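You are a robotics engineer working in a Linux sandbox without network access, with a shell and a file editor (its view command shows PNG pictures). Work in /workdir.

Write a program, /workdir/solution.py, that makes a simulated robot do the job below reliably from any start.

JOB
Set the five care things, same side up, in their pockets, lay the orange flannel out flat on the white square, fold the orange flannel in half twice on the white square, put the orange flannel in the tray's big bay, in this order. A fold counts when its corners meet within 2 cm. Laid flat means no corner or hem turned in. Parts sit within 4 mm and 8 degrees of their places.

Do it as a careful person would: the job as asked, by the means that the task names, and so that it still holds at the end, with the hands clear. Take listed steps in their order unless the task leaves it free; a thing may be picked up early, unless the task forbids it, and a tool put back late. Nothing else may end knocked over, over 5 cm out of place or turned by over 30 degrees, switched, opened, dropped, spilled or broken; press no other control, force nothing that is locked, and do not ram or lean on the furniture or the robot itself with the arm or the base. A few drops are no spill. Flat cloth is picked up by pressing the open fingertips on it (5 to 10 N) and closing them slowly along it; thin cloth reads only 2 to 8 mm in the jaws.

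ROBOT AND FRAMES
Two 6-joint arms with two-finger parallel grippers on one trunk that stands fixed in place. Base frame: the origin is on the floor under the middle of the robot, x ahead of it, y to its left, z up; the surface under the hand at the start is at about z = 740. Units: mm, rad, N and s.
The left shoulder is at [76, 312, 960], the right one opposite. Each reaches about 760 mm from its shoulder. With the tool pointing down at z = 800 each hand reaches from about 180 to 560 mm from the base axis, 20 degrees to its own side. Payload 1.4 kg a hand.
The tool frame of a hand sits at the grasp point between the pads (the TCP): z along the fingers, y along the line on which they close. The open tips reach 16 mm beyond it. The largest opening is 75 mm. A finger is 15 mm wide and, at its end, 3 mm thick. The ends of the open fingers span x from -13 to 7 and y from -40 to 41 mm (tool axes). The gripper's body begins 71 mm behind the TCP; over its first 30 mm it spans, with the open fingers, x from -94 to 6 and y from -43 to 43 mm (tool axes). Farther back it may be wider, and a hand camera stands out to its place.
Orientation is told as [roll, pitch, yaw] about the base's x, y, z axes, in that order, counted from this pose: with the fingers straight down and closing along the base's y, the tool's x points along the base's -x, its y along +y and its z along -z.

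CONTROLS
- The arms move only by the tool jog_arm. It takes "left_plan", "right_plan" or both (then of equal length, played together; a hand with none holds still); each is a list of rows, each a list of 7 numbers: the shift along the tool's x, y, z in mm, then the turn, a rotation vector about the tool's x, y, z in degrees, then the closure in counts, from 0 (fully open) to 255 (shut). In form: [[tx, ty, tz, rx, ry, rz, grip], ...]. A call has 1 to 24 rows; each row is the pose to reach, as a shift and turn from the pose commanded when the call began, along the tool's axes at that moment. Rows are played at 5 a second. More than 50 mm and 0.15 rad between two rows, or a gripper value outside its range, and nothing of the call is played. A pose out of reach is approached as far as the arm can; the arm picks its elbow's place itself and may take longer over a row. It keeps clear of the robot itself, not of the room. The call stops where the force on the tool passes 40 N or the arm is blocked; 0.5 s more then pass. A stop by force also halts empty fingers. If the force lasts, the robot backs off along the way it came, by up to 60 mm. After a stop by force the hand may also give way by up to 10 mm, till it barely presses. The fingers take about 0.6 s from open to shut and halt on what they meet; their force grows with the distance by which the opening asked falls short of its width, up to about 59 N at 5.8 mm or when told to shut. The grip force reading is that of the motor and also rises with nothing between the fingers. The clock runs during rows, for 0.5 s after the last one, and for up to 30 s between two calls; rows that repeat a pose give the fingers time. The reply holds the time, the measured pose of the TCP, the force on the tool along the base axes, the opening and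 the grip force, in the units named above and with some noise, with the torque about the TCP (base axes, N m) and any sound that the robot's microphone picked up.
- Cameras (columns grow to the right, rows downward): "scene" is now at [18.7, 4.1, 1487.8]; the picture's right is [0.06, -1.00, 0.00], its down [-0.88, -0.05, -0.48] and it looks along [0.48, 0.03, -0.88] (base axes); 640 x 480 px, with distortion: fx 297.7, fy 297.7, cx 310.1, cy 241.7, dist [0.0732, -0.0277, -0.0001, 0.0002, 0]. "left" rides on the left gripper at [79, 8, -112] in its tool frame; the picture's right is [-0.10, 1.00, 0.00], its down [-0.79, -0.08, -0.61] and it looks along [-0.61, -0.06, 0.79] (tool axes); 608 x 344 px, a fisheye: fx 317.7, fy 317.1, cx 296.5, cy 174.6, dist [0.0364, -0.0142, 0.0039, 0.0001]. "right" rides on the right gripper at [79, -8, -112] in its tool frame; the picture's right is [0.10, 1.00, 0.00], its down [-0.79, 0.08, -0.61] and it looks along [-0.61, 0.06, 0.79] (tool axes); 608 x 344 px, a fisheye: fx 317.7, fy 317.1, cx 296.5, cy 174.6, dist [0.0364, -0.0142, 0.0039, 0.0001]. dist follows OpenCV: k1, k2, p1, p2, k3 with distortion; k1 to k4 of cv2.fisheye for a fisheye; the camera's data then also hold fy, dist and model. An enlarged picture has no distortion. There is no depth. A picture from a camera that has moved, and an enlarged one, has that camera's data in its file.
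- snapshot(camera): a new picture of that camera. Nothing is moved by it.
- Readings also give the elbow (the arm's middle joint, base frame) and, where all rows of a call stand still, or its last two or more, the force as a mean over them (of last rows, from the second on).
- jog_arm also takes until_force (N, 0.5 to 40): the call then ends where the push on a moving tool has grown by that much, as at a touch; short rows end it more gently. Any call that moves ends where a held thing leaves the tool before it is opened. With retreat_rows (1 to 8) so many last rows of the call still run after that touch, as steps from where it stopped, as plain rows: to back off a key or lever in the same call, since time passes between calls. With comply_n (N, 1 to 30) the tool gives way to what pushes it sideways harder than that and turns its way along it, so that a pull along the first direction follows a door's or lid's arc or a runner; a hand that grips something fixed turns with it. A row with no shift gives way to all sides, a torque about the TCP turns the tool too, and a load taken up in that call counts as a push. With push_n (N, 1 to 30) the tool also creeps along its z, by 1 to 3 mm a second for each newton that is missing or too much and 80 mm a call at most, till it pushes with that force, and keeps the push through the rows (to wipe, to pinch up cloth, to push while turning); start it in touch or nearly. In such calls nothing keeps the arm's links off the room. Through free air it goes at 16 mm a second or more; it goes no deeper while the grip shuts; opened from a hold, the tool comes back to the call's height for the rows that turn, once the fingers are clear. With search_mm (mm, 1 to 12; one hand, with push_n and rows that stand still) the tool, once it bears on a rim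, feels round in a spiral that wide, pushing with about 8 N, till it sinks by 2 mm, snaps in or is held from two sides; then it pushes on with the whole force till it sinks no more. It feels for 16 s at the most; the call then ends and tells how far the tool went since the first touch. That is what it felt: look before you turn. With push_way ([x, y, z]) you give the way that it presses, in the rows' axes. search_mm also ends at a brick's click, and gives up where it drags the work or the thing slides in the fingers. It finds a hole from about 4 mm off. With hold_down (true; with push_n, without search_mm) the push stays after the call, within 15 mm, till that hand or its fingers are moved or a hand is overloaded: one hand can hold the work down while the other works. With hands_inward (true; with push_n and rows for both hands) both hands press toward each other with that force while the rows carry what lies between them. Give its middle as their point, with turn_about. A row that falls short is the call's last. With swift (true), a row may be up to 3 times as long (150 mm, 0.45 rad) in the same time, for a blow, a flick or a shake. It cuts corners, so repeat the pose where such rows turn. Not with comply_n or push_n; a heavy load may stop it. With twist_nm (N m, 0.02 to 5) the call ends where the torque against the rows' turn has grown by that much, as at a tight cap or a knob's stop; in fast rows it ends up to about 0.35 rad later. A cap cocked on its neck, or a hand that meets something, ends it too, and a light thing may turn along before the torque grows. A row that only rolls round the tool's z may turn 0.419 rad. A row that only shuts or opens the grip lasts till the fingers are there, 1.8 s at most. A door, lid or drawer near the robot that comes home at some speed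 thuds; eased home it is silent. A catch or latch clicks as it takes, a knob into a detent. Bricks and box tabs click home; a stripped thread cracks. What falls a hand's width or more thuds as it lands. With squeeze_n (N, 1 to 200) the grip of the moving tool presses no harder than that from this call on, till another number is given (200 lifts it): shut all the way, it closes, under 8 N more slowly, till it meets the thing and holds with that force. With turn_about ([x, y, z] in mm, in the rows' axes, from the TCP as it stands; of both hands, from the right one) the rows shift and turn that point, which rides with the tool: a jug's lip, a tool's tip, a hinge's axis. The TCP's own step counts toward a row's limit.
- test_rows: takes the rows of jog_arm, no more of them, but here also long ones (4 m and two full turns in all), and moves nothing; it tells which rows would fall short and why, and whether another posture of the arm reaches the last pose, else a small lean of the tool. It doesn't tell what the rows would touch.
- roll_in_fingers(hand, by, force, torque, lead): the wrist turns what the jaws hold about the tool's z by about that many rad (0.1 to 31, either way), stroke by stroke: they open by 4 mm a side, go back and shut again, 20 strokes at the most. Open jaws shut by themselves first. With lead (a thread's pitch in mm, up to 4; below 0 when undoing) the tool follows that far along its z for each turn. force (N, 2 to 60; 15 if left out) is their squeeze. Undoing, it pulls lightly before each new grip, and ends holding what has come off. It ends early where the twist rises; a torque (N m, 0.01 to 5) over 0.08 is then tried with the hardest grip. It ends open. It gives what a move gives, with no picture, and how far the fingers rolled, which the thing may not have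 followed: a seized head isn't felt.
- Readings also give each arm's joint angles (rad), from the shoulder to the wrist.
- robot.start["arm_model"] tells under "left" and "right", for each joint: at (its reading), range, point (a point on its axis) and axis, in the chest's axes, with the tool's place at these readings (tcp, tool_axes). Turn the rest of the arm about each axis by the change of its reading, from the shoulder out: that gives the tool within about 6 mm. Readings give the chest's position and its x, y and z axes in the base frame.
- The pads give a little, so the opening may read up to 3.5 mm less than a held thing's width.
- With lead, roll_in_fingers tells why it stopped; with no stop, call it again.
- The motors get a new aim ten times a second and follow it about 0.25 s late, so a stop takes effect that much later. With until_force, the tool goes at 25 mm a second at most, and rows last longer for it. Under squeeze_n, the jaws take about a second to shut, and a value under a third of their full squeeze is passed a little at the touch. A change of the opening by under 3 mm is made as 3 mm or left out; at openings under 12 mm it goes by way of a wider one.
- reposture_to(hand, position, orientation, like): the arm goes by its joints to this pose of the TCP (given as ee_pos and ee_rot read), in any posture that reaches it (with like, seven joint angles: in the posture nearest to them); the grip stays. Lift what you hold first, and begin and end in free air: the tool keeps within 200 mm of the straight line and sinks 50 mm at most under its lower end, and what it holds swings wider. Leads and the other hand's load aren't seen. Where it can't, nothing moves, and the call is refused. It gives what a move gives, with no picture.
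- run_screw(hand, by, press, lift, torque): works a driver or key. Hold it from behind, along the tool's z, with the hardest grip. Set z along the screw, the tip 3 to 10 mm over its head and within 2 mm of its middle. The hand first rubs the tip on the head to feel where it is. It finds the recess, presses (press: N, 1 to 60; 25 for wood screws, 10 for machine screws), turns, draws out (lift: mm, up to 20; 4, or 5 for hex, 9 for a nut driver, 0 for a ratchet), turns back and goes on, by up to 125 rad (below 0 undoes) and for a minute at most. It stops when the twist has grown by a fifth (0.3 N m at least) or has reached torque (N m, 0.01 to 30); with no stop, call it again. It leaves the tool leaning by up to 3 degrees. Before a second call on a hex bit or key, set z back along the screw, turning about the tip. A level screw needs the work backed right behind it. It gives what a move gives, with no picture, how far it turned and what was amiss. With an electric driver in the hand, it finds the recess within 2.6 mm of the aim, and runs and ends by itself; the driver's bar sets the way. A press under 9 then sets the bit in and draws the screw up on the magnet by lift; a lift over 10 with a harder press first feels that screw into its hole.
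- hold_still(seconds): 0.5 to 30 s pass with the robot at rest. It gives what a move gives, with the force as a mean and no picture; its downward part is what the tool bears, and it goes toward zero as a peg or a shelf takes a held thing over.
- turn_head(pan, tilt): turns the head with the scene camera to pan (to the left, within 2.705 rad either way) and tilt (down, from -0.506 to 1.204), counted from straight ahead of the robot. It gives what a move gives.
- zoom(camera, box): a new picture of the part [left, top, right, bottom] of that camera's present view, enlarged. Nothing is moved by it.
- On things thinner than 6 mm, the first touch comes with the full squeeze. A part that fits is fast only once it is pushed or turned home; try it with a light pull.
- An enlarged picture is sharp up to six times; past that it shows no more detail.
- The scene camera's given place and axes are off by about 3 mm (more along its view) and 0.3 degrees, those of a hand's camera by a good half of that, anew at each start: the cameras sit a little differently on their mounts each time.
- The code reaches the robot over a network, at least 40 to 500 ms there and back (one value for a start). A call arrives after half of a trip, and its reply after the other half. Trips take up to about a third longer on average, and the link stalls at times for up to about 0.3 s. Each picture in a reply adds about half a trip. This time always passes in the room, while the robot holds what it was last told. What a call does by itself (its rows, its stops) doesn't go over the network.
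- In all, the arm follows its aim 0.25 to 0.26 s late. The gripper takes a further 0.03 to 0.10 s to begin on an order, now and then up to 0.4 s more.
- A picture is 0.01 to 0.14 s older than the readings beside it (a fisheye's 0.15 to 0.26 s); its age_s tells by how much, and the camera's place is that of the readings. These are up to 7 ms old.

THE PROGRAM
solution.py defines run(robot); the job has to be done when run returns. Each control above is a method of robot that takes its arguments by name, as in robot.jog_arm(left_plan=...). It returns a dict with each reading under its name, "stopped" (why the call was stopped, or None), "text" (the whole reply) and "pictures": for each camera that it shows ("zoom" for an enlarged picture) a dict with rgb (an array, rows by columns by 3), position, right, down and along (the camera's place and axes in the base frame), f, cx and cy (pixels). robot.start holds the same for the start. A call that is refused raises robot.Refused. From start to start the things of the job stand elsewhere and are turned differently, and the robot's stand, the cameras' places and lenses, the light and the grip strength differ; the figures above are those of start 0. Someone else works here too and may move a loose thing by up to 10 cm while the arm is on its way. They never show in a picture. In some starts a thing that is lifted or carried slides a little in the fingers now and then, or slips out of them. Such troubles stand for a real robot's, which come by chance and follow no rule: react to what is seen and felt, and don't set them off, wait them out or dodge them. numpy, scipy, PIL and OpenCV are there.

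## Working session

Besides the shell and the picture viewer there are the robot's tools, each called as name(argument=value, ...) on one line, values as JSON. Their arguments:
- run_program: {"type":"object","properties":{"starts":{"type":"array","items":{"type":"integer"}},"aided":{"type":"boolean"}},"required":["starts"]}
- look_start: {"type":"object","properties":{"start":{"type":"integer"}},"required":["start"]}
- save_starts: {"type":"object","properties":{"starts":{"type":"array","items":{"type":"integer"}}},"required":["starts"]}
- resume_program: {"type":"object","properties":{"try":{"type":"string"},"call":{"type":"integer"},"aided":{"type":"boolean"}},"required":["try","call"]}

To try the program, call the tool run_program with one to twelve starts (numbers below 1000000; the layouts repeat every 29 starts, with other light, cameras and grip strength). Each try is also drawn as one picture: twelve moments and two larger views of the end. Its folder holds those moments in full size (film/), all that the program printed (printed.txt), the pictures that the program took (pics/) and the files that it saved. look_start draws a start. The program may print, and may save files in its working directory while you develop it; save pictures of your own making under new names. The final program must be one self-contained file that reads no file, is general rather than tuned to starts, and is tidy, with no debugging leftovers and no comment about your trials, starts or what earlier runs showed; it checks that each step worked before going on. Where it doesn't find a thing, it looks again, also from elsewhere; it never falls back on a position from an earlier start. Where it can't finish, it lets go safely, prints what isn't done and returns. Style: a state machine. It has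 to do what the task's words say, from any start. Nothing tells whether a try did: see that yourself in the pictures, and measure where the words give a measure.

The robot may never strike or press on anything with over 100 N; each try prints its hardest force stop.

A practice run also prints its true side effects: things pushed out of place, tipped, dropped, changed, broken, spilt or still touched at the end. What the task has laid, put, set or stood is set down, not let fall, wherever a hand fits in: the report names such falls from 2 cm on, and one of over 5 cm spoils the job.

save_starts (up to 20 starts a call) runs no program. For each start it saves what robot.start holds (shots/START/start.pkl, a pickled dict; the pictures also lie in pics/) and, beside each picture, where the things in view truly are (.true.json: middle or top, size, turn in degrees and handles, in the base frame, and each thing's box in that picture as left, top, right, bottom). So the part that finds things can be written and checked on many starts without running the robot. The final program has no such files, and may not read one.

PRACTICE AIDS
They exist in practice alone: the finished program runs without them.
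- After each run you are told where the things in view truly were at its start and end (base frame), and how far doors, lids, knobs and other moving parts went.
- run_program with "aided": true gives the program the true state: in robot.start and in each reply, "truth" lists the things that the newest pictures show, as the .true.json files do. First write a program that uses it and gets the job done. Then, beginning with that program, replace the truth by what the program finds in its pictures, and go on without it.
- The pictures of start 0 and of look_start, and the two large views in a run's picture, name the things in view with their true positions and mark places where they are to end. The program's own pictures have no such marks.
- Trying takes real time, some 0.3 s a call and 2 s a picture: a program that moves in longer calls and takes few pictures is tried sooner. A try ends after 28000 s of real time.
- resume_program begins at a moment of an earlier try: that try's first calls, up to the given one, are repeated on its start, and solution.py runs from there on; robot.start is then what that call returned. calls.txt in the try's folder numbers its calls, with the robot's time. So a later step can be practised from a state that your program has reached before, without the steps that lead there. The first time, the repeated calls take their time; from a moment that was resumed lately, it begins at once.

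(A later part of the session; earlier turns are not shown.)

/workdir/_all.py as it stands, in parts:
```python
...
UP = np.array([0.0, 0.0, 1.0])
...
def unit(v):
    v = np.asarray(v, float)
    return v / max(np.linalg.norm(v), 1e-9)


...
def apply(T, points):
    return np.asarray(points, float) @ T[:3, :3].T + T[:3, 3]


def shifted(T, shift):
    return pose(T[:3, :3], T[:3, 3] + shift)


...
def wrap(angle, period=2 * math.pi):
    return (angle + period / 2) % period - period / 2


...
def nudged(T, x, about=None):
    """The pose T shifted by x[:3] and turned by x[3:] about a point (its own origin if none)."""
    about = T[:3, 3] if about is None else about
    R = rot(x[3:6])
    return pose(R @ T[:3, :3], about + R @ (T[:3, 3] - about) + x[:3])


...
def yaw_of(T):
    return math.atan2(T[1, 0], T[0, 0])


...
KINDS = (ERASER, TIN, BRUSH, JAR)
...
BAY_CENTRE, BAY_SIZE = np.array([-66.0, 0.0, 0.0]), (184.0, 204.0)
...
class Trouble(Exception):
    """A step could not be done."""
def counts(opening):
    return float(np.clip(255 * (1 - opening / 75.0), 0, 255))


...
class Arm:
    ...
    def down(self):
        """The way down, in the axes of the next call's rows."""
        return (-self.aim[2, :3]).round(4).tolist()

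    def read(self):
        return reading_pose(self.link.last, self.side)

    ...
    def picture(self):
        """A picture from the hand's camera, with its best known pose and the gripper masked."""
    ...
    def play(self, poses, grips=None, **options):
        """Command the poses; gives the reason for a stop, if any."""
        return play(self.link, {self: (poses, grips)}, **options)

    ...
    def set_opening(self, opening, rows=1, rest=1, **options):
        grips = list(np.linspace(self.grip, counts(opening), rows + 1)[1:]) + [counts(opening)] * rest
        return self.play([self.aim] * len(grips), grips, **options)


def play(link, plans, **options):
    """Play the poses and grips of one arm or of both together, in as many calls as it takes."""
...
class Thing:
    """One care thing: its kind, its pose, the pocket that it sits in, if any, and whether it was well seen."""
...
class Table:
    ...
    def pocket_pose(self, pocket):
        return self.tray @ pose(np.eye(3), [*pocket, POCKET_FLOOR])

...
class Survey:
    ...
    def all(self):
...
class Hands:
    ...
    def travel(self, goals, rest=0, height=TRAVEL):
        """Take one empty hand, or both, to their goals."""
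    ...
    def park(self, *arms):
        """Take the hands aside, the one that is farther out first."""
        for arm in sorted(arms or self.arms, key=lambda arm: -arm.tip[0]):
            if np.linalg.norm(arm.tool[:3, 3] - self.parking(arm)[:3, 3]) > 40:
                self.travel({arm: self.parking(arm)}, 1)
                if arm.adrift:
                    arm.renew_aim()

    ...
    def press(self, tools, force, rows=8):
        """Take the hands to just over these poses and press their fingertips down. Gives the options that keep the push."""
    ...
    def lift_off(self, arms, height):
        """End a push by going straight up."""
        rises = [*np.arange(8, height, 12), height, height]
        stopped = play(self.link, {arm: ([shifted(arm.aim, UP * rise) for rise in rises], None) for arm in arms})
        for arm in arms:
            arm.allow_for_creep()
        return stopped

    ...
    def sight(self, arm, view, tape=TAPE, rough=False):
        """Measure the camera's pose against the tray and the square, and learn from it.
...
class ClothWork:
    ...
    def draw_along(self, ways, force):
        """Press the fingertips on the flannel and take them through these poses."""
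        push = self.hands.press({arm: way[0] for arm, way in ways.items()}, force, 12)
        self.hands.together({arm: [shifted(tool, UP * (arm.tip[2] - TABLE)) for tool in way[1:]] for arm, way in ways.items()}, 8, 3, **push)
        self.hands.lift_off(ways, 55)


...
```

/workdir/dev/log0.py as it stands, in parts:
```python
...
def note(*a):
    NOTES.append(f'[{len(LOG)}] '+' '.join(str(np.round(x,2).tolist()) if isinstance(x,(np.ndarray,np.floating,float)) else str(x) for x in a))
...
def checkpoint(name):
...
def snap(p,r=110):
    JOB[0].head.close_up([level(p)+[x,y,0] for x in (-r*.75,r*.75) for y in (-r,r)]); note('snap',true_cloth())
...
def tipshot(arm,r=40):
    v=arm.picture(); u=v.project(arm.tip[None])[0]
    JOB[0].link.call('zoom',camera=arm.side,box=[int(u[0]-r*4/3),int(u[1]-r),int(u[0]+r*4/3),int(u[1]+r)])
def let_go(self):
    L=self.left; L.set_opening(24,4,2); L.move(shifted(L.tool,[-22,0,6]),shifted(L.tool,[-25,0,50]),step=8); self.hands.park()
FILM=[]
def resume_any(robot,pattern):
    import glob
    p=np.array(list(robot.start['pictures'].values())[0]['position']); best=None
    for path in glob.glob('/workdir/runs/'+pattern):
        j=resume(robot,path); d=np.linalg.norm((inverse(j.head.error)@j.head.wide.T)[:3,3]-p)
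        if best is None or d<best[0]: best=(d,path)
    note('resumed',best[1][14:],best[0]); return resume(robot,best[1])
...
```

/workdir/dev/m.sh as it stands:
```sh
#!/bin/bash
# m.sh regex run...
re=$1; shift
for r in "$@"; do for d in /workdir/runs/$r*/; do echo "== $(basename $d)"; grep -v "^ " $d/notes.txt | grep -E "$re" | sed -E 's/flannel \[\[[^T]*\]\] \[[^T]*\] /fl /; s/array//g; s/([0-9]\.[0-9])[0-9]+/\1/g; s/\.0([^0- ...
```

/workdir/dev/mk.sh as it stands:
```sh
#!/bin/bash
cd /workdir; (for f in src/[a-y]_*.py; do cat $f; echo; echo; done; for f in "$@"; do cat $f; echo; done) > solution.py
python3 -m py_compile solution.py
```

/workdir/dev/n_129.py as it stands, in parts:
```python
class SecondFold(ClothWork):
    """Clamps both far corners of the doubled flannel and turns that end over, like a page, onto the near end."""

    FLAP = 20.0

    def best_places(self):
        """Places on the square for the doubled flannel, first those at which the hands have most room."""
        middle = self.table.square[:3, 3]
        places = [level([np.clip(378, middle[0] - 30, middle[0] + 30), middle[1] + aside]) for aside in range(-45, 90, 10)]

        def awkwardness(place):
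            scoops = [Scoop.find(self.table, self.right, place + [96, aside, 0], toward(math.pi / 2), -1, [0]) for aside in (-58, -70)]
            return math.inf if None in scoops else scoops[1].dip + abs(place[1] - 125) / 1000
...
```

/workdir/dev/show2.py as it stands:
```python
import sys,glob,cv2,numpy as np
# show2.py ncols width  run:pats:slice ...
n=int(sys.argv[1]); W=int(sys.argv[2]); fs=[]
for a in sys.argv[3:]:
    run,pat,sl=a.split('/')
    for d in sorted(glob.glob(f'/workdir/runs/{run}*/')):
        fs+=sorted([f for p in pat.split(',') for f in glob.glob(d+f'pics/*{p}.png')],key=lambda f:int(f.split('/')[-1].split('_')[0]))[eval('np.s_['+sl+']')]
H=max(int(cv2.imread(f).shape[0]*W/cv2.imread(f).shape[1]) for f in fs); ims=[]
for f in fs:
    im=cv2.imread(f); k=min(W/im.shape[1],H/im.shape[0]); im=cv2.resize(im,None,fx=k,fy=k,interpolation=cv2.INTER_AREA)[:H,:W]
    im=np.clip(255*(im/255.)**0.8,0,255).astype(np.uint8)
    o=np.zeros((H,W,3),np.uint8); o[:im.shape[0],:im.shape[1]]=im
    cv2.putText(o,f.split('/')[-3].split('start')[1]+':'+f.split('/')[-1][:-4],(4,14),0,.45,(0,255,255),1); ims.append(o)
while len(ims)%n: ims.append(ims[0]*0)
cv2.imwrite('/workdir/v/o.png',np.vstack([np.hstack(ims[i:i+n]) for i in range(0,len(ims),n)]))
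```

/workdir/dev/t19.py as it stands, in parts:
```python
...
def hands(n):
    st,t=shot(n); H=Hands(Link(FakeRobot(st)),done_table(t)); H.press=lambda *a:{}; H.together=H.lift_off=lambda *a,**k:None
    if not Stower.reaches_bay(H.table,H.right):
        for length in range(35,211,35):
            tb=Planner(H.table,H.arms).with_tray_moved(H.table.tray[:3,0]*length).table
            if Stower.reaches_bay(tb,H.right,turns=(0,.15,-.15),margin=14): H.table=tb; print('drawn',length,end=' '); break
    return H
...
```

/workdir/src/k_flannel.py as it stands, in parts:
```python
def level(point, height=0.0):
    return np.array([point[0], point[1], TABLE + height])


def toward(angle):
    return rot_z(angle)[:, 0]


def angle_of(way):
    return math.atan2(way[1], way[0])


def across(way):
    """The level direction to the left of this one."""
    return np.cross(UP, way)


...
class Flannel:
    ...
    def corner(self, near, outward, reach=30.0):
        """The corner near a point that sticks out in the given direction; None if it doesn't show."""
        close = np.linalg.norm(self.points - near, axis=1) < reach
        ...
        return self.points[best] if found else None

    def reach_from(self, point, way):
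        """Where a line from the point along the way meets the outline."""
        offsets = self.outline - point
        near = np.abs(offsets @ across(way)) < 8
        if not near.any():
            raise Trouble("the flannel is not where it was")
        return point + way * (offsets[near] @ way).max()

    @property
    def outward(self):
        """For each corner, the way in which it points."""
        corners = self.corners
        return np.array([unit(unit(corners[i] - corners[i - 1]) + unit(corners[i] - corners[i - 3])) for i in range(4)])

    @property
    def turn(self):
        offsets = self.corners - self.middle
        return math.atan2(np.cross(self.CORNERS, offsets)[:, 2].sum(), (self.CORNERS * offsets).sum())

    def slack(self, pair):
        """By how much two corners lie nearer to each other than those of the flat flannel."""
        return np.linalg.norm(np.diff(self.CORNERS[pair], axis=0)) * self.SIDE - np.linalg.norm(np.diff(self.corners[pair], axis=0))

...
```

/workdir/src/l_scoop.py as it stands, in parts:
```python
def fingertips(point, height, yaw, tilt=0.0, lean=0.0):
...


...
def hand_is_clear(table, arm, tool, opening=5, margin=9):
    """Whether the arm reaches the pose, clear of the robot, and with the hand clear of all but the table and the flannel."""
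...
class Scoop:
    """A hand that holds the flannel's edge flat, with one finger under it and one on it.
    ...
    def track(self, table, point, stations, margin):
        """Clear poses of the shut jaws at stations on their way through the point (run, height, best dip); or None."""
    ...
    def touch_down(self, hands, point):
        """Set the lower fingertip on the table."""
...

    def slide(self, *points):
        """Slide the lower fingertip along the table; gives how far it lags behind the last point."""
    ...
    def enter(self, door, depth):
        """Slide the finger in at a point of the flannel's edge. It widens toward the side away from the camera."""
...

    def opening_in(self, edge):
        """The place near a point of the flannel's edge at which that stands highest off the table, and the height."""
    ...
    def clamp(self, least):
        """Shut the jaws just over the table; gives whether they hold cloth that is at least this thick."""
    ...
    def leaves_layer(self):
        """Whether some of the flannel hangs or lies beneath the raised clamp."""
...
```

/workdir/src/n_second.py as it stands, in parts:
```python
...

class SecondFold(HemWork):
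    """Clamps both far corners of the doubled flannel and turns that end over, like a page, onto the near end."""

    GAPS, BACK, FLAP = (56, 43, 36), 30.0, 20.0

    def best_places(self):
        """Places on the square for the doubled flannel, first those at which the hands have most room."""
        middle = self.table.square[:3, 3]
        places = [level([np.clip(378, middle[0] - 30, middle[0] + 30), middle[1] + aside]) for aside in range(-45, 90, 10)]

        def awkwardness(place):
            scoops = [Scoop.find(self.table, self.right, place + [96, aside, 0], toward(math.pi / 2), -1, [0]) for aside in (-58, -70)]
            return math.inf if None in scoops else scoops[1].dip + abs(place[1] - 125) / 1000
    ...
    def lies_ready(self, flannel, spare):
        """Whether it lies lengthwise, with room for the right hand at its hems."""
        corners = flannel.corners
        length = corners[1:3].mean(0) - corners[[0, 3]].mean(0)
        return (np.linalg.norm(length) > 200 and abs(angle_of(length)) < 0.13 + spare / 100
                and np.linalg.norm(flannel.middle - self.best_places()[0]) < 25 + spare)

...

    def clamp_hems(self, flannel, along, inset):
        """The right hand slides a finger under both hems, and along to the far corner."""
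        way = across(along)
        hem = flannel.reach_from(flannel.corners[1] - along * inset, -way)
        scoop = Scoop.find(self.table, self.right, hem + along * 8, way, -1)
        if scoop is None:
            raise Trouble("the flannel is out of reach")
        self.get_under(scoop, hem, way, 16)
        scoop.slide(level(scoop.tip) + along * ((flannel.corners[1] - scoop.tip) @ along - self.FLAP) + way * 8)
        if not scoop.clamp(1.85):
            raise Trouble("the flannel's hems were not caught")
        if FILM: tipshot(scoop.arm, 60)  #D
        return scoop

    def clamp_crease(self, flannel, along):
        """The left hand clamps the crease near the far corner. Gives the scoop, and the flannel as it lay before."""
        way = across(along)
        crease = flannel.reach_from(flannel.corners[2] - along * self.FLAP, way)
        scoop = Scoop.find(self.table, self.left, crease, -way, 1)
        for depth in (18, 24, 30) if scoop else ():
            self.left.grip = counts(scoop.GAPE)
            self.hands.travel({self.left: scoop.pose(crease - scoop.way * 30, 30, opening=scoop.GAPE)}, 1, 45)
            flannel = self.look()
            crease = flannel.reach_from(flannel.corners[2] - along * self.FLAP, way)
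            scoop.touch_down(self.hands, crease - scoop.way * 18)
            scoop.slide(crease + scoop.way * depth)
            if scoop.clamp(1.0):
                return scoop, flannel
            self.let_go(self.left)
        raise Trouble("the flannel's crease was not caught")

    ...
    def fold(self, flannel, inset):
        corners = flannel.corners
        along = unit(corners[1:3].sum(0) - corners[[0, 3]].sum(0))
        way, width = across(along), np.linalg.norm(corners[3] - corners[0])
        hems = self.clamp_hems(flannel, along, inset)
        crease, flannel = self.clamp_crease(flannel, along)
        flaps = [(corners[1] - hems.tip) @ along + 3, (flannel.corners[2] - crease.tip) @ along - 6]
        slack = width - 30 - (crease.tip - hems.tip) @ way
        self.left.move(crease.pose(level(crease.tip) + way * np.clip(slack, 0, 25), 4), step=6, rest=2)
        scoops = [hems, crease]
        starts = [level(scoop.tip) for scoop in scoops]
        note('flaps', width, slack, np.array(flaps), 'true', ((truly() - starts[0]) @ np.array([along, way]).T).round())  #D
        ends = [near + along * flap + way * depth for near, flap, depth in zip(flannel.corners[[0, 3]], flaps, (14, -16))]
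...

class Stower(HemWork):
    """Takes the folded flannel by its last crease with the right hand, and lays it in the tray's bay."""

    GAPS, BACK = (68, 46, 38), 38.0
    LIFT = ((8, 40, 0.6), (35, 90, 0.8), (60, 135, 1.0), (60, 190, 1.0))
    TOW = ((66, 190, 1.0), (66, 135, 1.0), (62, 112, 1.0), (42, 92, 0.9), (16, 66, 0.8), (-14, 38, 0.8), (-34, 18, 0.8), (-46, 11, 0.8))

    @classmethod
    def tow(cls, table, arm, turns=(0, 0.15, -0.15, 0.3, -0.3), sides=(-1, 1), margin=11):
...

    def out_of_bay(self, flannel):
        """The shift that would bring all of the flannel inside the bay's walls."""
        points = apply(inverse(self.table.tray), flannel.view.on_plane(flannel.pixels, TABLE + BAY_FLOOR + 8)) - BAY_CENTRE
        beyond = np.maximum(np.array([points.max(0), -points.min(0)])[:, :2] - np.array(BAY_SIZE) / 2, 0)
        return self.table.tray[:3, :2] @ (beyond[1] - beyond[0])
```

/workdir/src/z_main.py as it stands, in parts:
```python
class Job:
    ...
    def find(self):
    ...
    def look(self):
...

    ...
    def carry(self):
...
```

View /workdir/v/o.png

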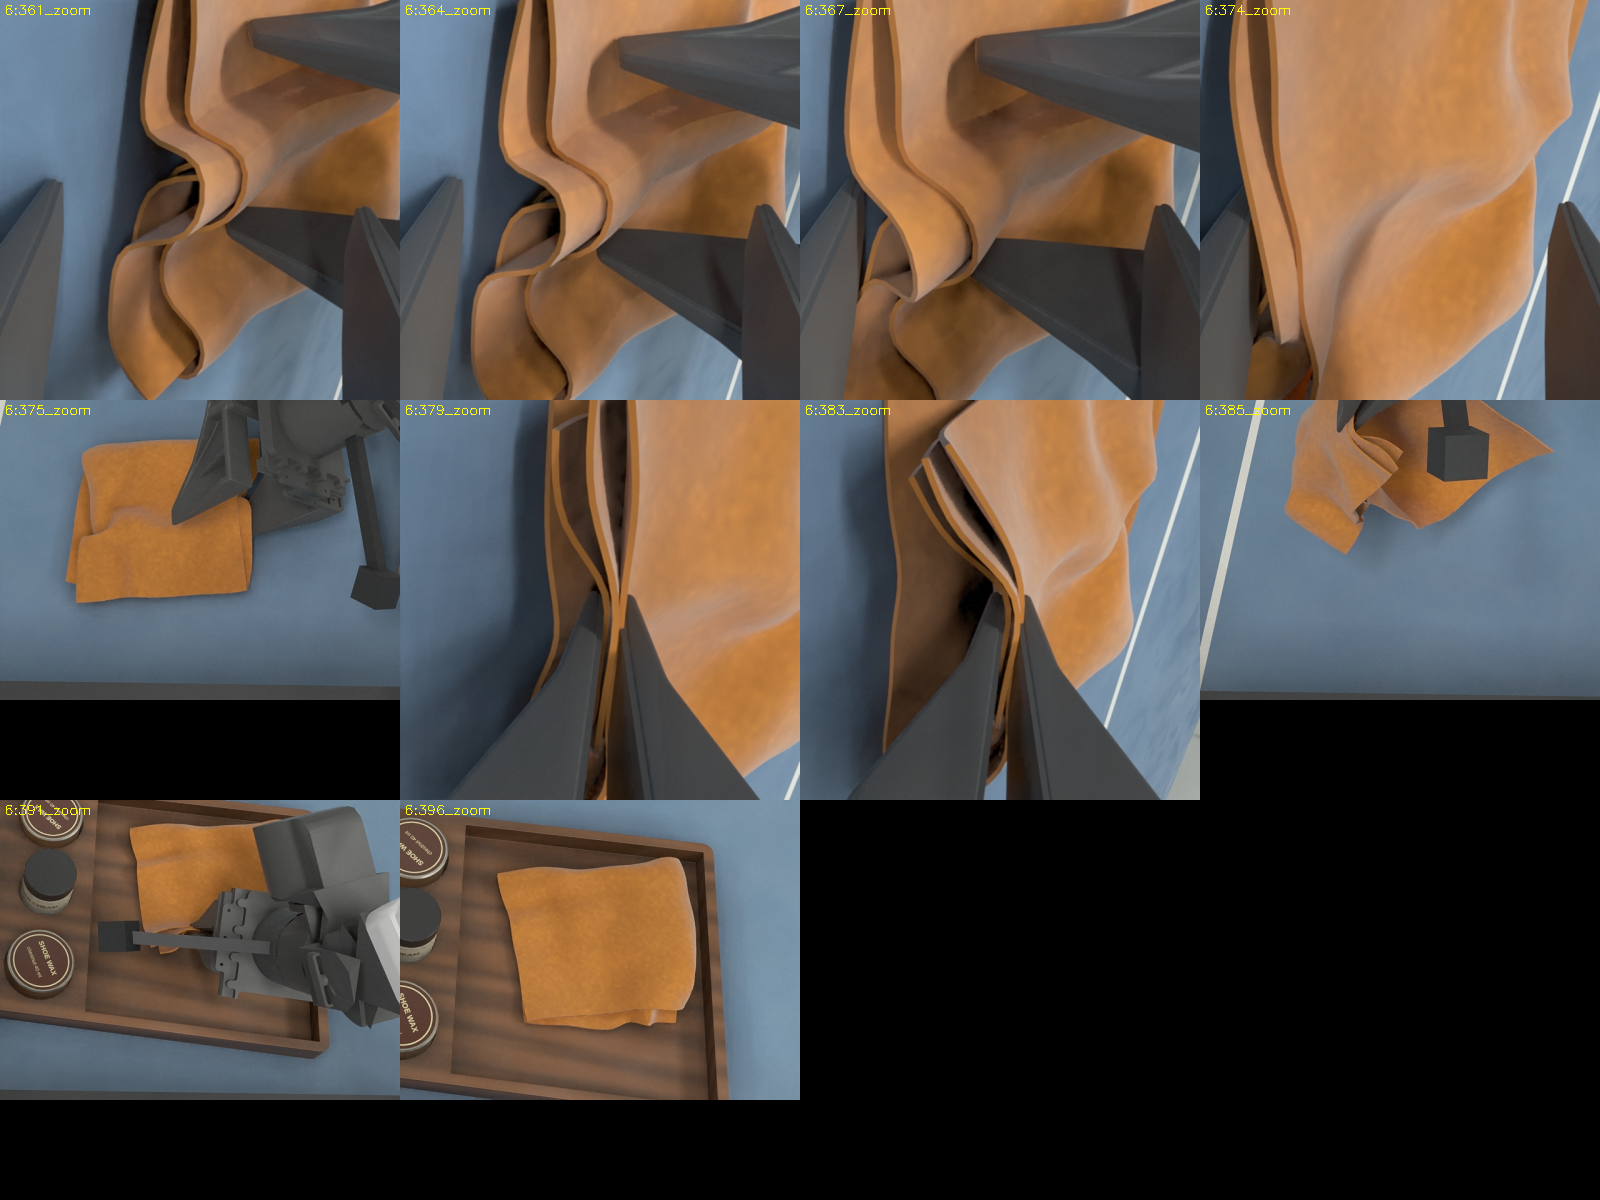

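```bash
cd /workdir && cat > /tmp/new.py <<'EOF'
class HemWork(ClothWork):
    """Clamps hems that lie on each other at the flannel's right side, near its far corner."""

    def bear_on(self, arm, point, way):
        """Press both open fingertips evenly on the flannel, leaning along the way."""
        arm.grip = counts(56)
        tool = fingertips(point, 0, angle_of(way), 0.65)
        self.hands.travel({arm: shifted(tool, UP * 30)}, 4)
        self.hands.sight(arm, arm.picture(), rough=True)
        self.hands.press({arm: tool}, 3)
        arm.play([shifted(arm.aim, -way * give) for give in (2.4, 4.4, 6, 7.2, 8, 8, 8, 8, 8, 8)], push_n=14, push_way=arm.down())
        for _ in range(2):
            roll = np.clip(arm.torque @ way / 15, -0.04, 0.04)
            arm.play([nudged(arm.aim, [0, 0, 0, *(way * roll)], arm.tip)] * 3)
            note('level', roll, arm.torque @ way, arm.force, arm.tip - point)  #D

    def clamp_hems(self, flannel, inset, flap, least, side=-1):
        """The left hand gathers the hems into an arch, at the inset from the corner. The right one slides a finger in,
        and along till only a flap of this length is left. least: the thickness that shows all hems to be caught."""
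        left, along = self.left, flannel.along
        way = across(along)
        hem = flannel.reach_from(flannel.corners[1] - along * inset, -way)
        scoop = Scoop.find(self.table, self.right, hem + along * 8, way, side)
        if scoop is None:
            raise Trouble("the flannel is out of reach")
        self.bear_on(left, hem + way * 30, -way)
        hem = level(left.tip) - way * 30
        scoop.touch_down(self.hands, hem - scoop.way * 20)
        for gap in (43, 36):
            left.set_opening(gap, 4, 2)
            door, height = scoop.opening_in(hem)
            if height > 6:
                scoop.enter(door, 16)
                break
        left.set_opening(56, 3, 1)
        self.hands.lift_off([left], 45)
        if height <= 6:
            raise Trouble("the flannel's hems did not rise")
        scoop.slide(level(scoop.tip) + along * ((flannel.corners[1] - scoop.tip) @ along - flap) + way * 8)
        if not scoop.clamp(least):
            raise Trouble("the flannel's hems were not caught")
        if FILM: tipshot(scoop.arm, 60)  #D
        return scoop


EOF
cat > /tmp/stow.py <<'EOF'
class Stower(HemWork):
    """Takes the folded flannel next to its four corners with the right hand, and lays it in the tray's bay."""

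    FLAP, ASIDE = 28.0, 26.0
    LIFT = ((8, 40, 0.6), (35, 90, 0.8), (60, 140, 1.0), (60, 195, 1.0))
    TOW = ((66, 195, 1.0), (66, 150, 1.0), (62, 125, 1.0), (38, 98, 0.9), (8, 68, 0.8), (-22, 40, 0.7), (-40, 20, 0.7), (-50, 11, 0.7))

    @classmethod
    def tow(cls, table, arm, turns=(0, 0.15, -0.15, 0.3, -0.3), sides=(-1, 1), margin=11):
        """The side for the hand's camera and the poses that lay the hanging flannel in the bay; None if that is out of reach."""
        for turn, side, quarter in itertools.product(turns, sides, (0, 1, -1)):
            scoop = Scoop(arm, wrap(yaw_of(table.tray), math.pi / 2) + quarter * math.pi / 2 + turn, side)
            tools = scoop.track(table, level(apply(table.tray, BAY_CENTRE)) - across(scoop.way) * cls.ASIDE, cls.TOW, margin)
            if tools:
                return side, tools
        return None

    @classmethod
    def reaches_bay(cls, table, arm, **options):
        """Whether the bay will be in reach when all things sit in their pockets."""
        full = copy.copy(table)
        full.things = [Thing(kind, table.pocket_pose(pocket), pocket) for kind in KINDS for pocket in kind.pockets]
        return cls.tow(full, arm, **options) is not None

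    def way_in(self):
        way = self.tow(self.table, self.right) or self.tow(self.table, self.right, margin=5)
        if way is None:
            raise Trouble("the bay is out of reach")
        return way

    def turn_packet(self, flannel, quarters):
        """Spin the flannel under the open left hand, and draw it to where the right hand has room at its side."""
        side = self.way_in()[0]

        def awkwardness(place):
            scoops = [Scoop.find(self.table, self.right, place + [30, aside, 0], toward(math.pi / 2), side, [0]) for aside in (-63, -78)]
            lifts = None not in scoops and scoops[0].track(self.table, place + [35, -43, 0], self.LIFT, 11)
            return scoops[1].dip + np.linalg.norm(place - level([345, 150])) / 1000 if lifts else math.inf

        places = sorted((level([x, y]) for x in (320, 345, 370) for y in range(120, 271, 30)), key=awkwardness)
        middle, turn = flannel.middle, quarters * math.pi / 2 - flannel.turn
        spins = ([fingertips(middle + (place - middle) * s, 0, flannel.turn + yaw + turn * s) for s in np.linspace(0, 1, 7)]
                 for place in places for yaw in (-math.pi / 4, math.pi / 4))
        spin = next((tools for tools in spins if all(hand_is_clear(self.table, self.left, tool, 75) for tool in tools)), None)
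        if spin is None:
            raise Trouble("the flannel is out of reach")
        self.left.grip = counts(75)
        self.draw_along({self.left: spin}, 10)

    def stow(self, flannel, inset):
        side, tow = self.way_in()
        scoop = self.clamp_hems(flannel, inset, self.FLAP, 2.8, side)
        self.hands.park(self.left)
        lift = scoop.track(self.table, level(scoop.tip), self.LIFT, 5)
        if lift is None:
            raise Trouble("the flannel is out of reach")
        self.carry([{self.right: lift[0]}], 10, 3)
        if scoop.leaves_layer():
            raise Trouble("a layer of the flannel was missed")
        self.carry([{self.right: tool} for tool in lift[1:]], 14, 1)
        if FILM: snap(self.right.tip, 120)  #D
        self.carry([{self.right: tow[0]}], 22, 5)
        self.carry([{self.right: tool} for tool in tow[1:]], 10, 2)
        if FILM: snap(self.right.tip, 140)  #D
        self.let_go(self.right)

EOF
python3 - <<'EOF'
s=open('src/n_second.py').read()
a=s.index('class SecondFold'); b=s.index('class Stower'); c=s.index('    def out_of_bay')
mid=s[a:b]
i=mid.index('    def clamp_hems'); k=mid.index('    def clamp_crease')
mid=mid[:i]+mid[k:]
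mid=mid.replace("    GAPS, BACK, FLAP = (56, 43, 36), 30.0, 20.0\n","    FLAP = 20.0\n")
mid=mid.replace("""        corners = flannel.corners
        along = unit(corners[1:3].sum(0) - corners[[0, 3]].sum(0))
""","""        corners, along = flannel.corners, flannel.along
""").replace("self.clamp_hems(flannel, along, inset)","self.clamp_hems(flannel, inset, self.FLAP, 1.85)")
open('src/n_second.py','w').write(open('/tmp/new.py').read()+mid+open('/tmp/stow.py').read()+s[c:])
s=open('src/k_flannel.py').read()
s=s.replace('''    @property
    def turn(self):''','''    @property
    def along(self):
        """The way from its near side to its far side."""
        return unit(self.corners[1:3].sum(0) - self.corners[[0, 3]].sum(0))

    @property
    def turn(self):''')
open('src/k_flannel.py','w').write(s)
EOF
cat > dev/c2.py <<'EOF'
@guarded
def run(robot):
    j=resume_any(robot,'126_*/ck_f2.pkl'); f=Stower(j.hands,j.head); FILM.append(1); j.folder=None
    f.turn_packet(f.look(),1); j.hands.park(); checkpoint('spun')
    f.stow(f.look(),42); j.hands.park(); note(f.out_of_bay(f.look())); checkpoint('in')
EOF
dev/mk.sh dev/log0.py src/z_main.py dev/c2.py
```

```text
(no output)
```

resume_program(try="126_start6", call=293, aided=true)

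```text
start 6: the program ran to its end; ended at 685 s after 32 calls; force stops 0; side effects: none; picture: runs/140_start6/film.png
truly, at the start (base frame, mm): wooden care tray middle [347.0, -151.0, 751.0], turned 83.0 degrees; small wax tin middle [298.0, 447.0, 753.0], turned -70.0 degrees; crepe eraser middle [304.0, -412.0, 754.0], turned 3.0 degrees; small wax tin middle [663.0, -275.0, 753.0], turned 16.0 degrees; cream jar middle [620.0, 274.0, 764.0], turned -89.0 degrees; welt brush middle [548.0, 495.0, 758.0], turned -154.0 degrees; orange flannel middle [491.0, 185.0, 749.0], its own corners [[398.0, 99.0, 741.0], [533.0, 30.0, 743.0], [588.0, 272.0, 741.0], [446.0, 336.0, 741.0]], 57% lying open; white square top [347.0, 180.0, 740.0], turned -90.0 degrees; tray's big bay top [339.0, -217.0, 745.0], turned 83.0 degrees
truly, at the end (base frame, mm): wooden care tray middle [347.0, -151.0, 751.0], turned 83.0 degrees; small wax tin middle [286.0, -78.0, 762.0], turned -161.0 degrees; crepe eraser middle [294.0, -11.0, 763.0], turned 83.0 degrees; small wax tin middle [423.0, -93.0, 762.0], turned 43.0 degrees; cream jar middle [355.0, -87.0, 773.0], turned -138.0 degrees; welt brush middle [399.0, -24.0, 767.0], turned -97.0 degrees; orange flannel middle [346.0, 227.0, 746.0], its own corners [[388.0, 163.0, 741.0], [395.0, 163.0, 741.0], [403.0, 162.0, 742.0], [407.0, 165.0, 747.0]], 28% lying open; white square top [347.0, 180.0, 740.0], turned -90.0 degrees; tray's big bay top [339.0, -217.0, 745.0], turned 83.0 degrees
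EXC
```

```bash
cd /workdir && dev/m.sh 'TRUE|open|slid|shut|rror|Trouble|checkp|beneath' 140; python3 dev/show2.py 4 400 140/zoom/2:
```

```text
== 140_start6
[2] fl 126 TRUE2 max 12 rel [3,-8] [2,-11] [1,-9] at [259,135,741]
[9] checkpoint spun 9
[11] fl 126 TRUE2 max 19 rel [9,1] [14,1] [16,4] at [388,166,741]
[24] opening -1 1.4 [-14,4,2,2.5,-1,-0.5,0,0.5,1,1.5,2.5,3,3,3.5,4,4,3.5,3.5,3.5] 15.5
[28] opening -1 1.6 [-14,1,0.5,0,0,0,0,0.5,1,2,2.5,3,3.5,4,4.5,4.5,4.5,4.5,4] 17.3
<run_path>.Trouble: the flannel's hems did not rise
```

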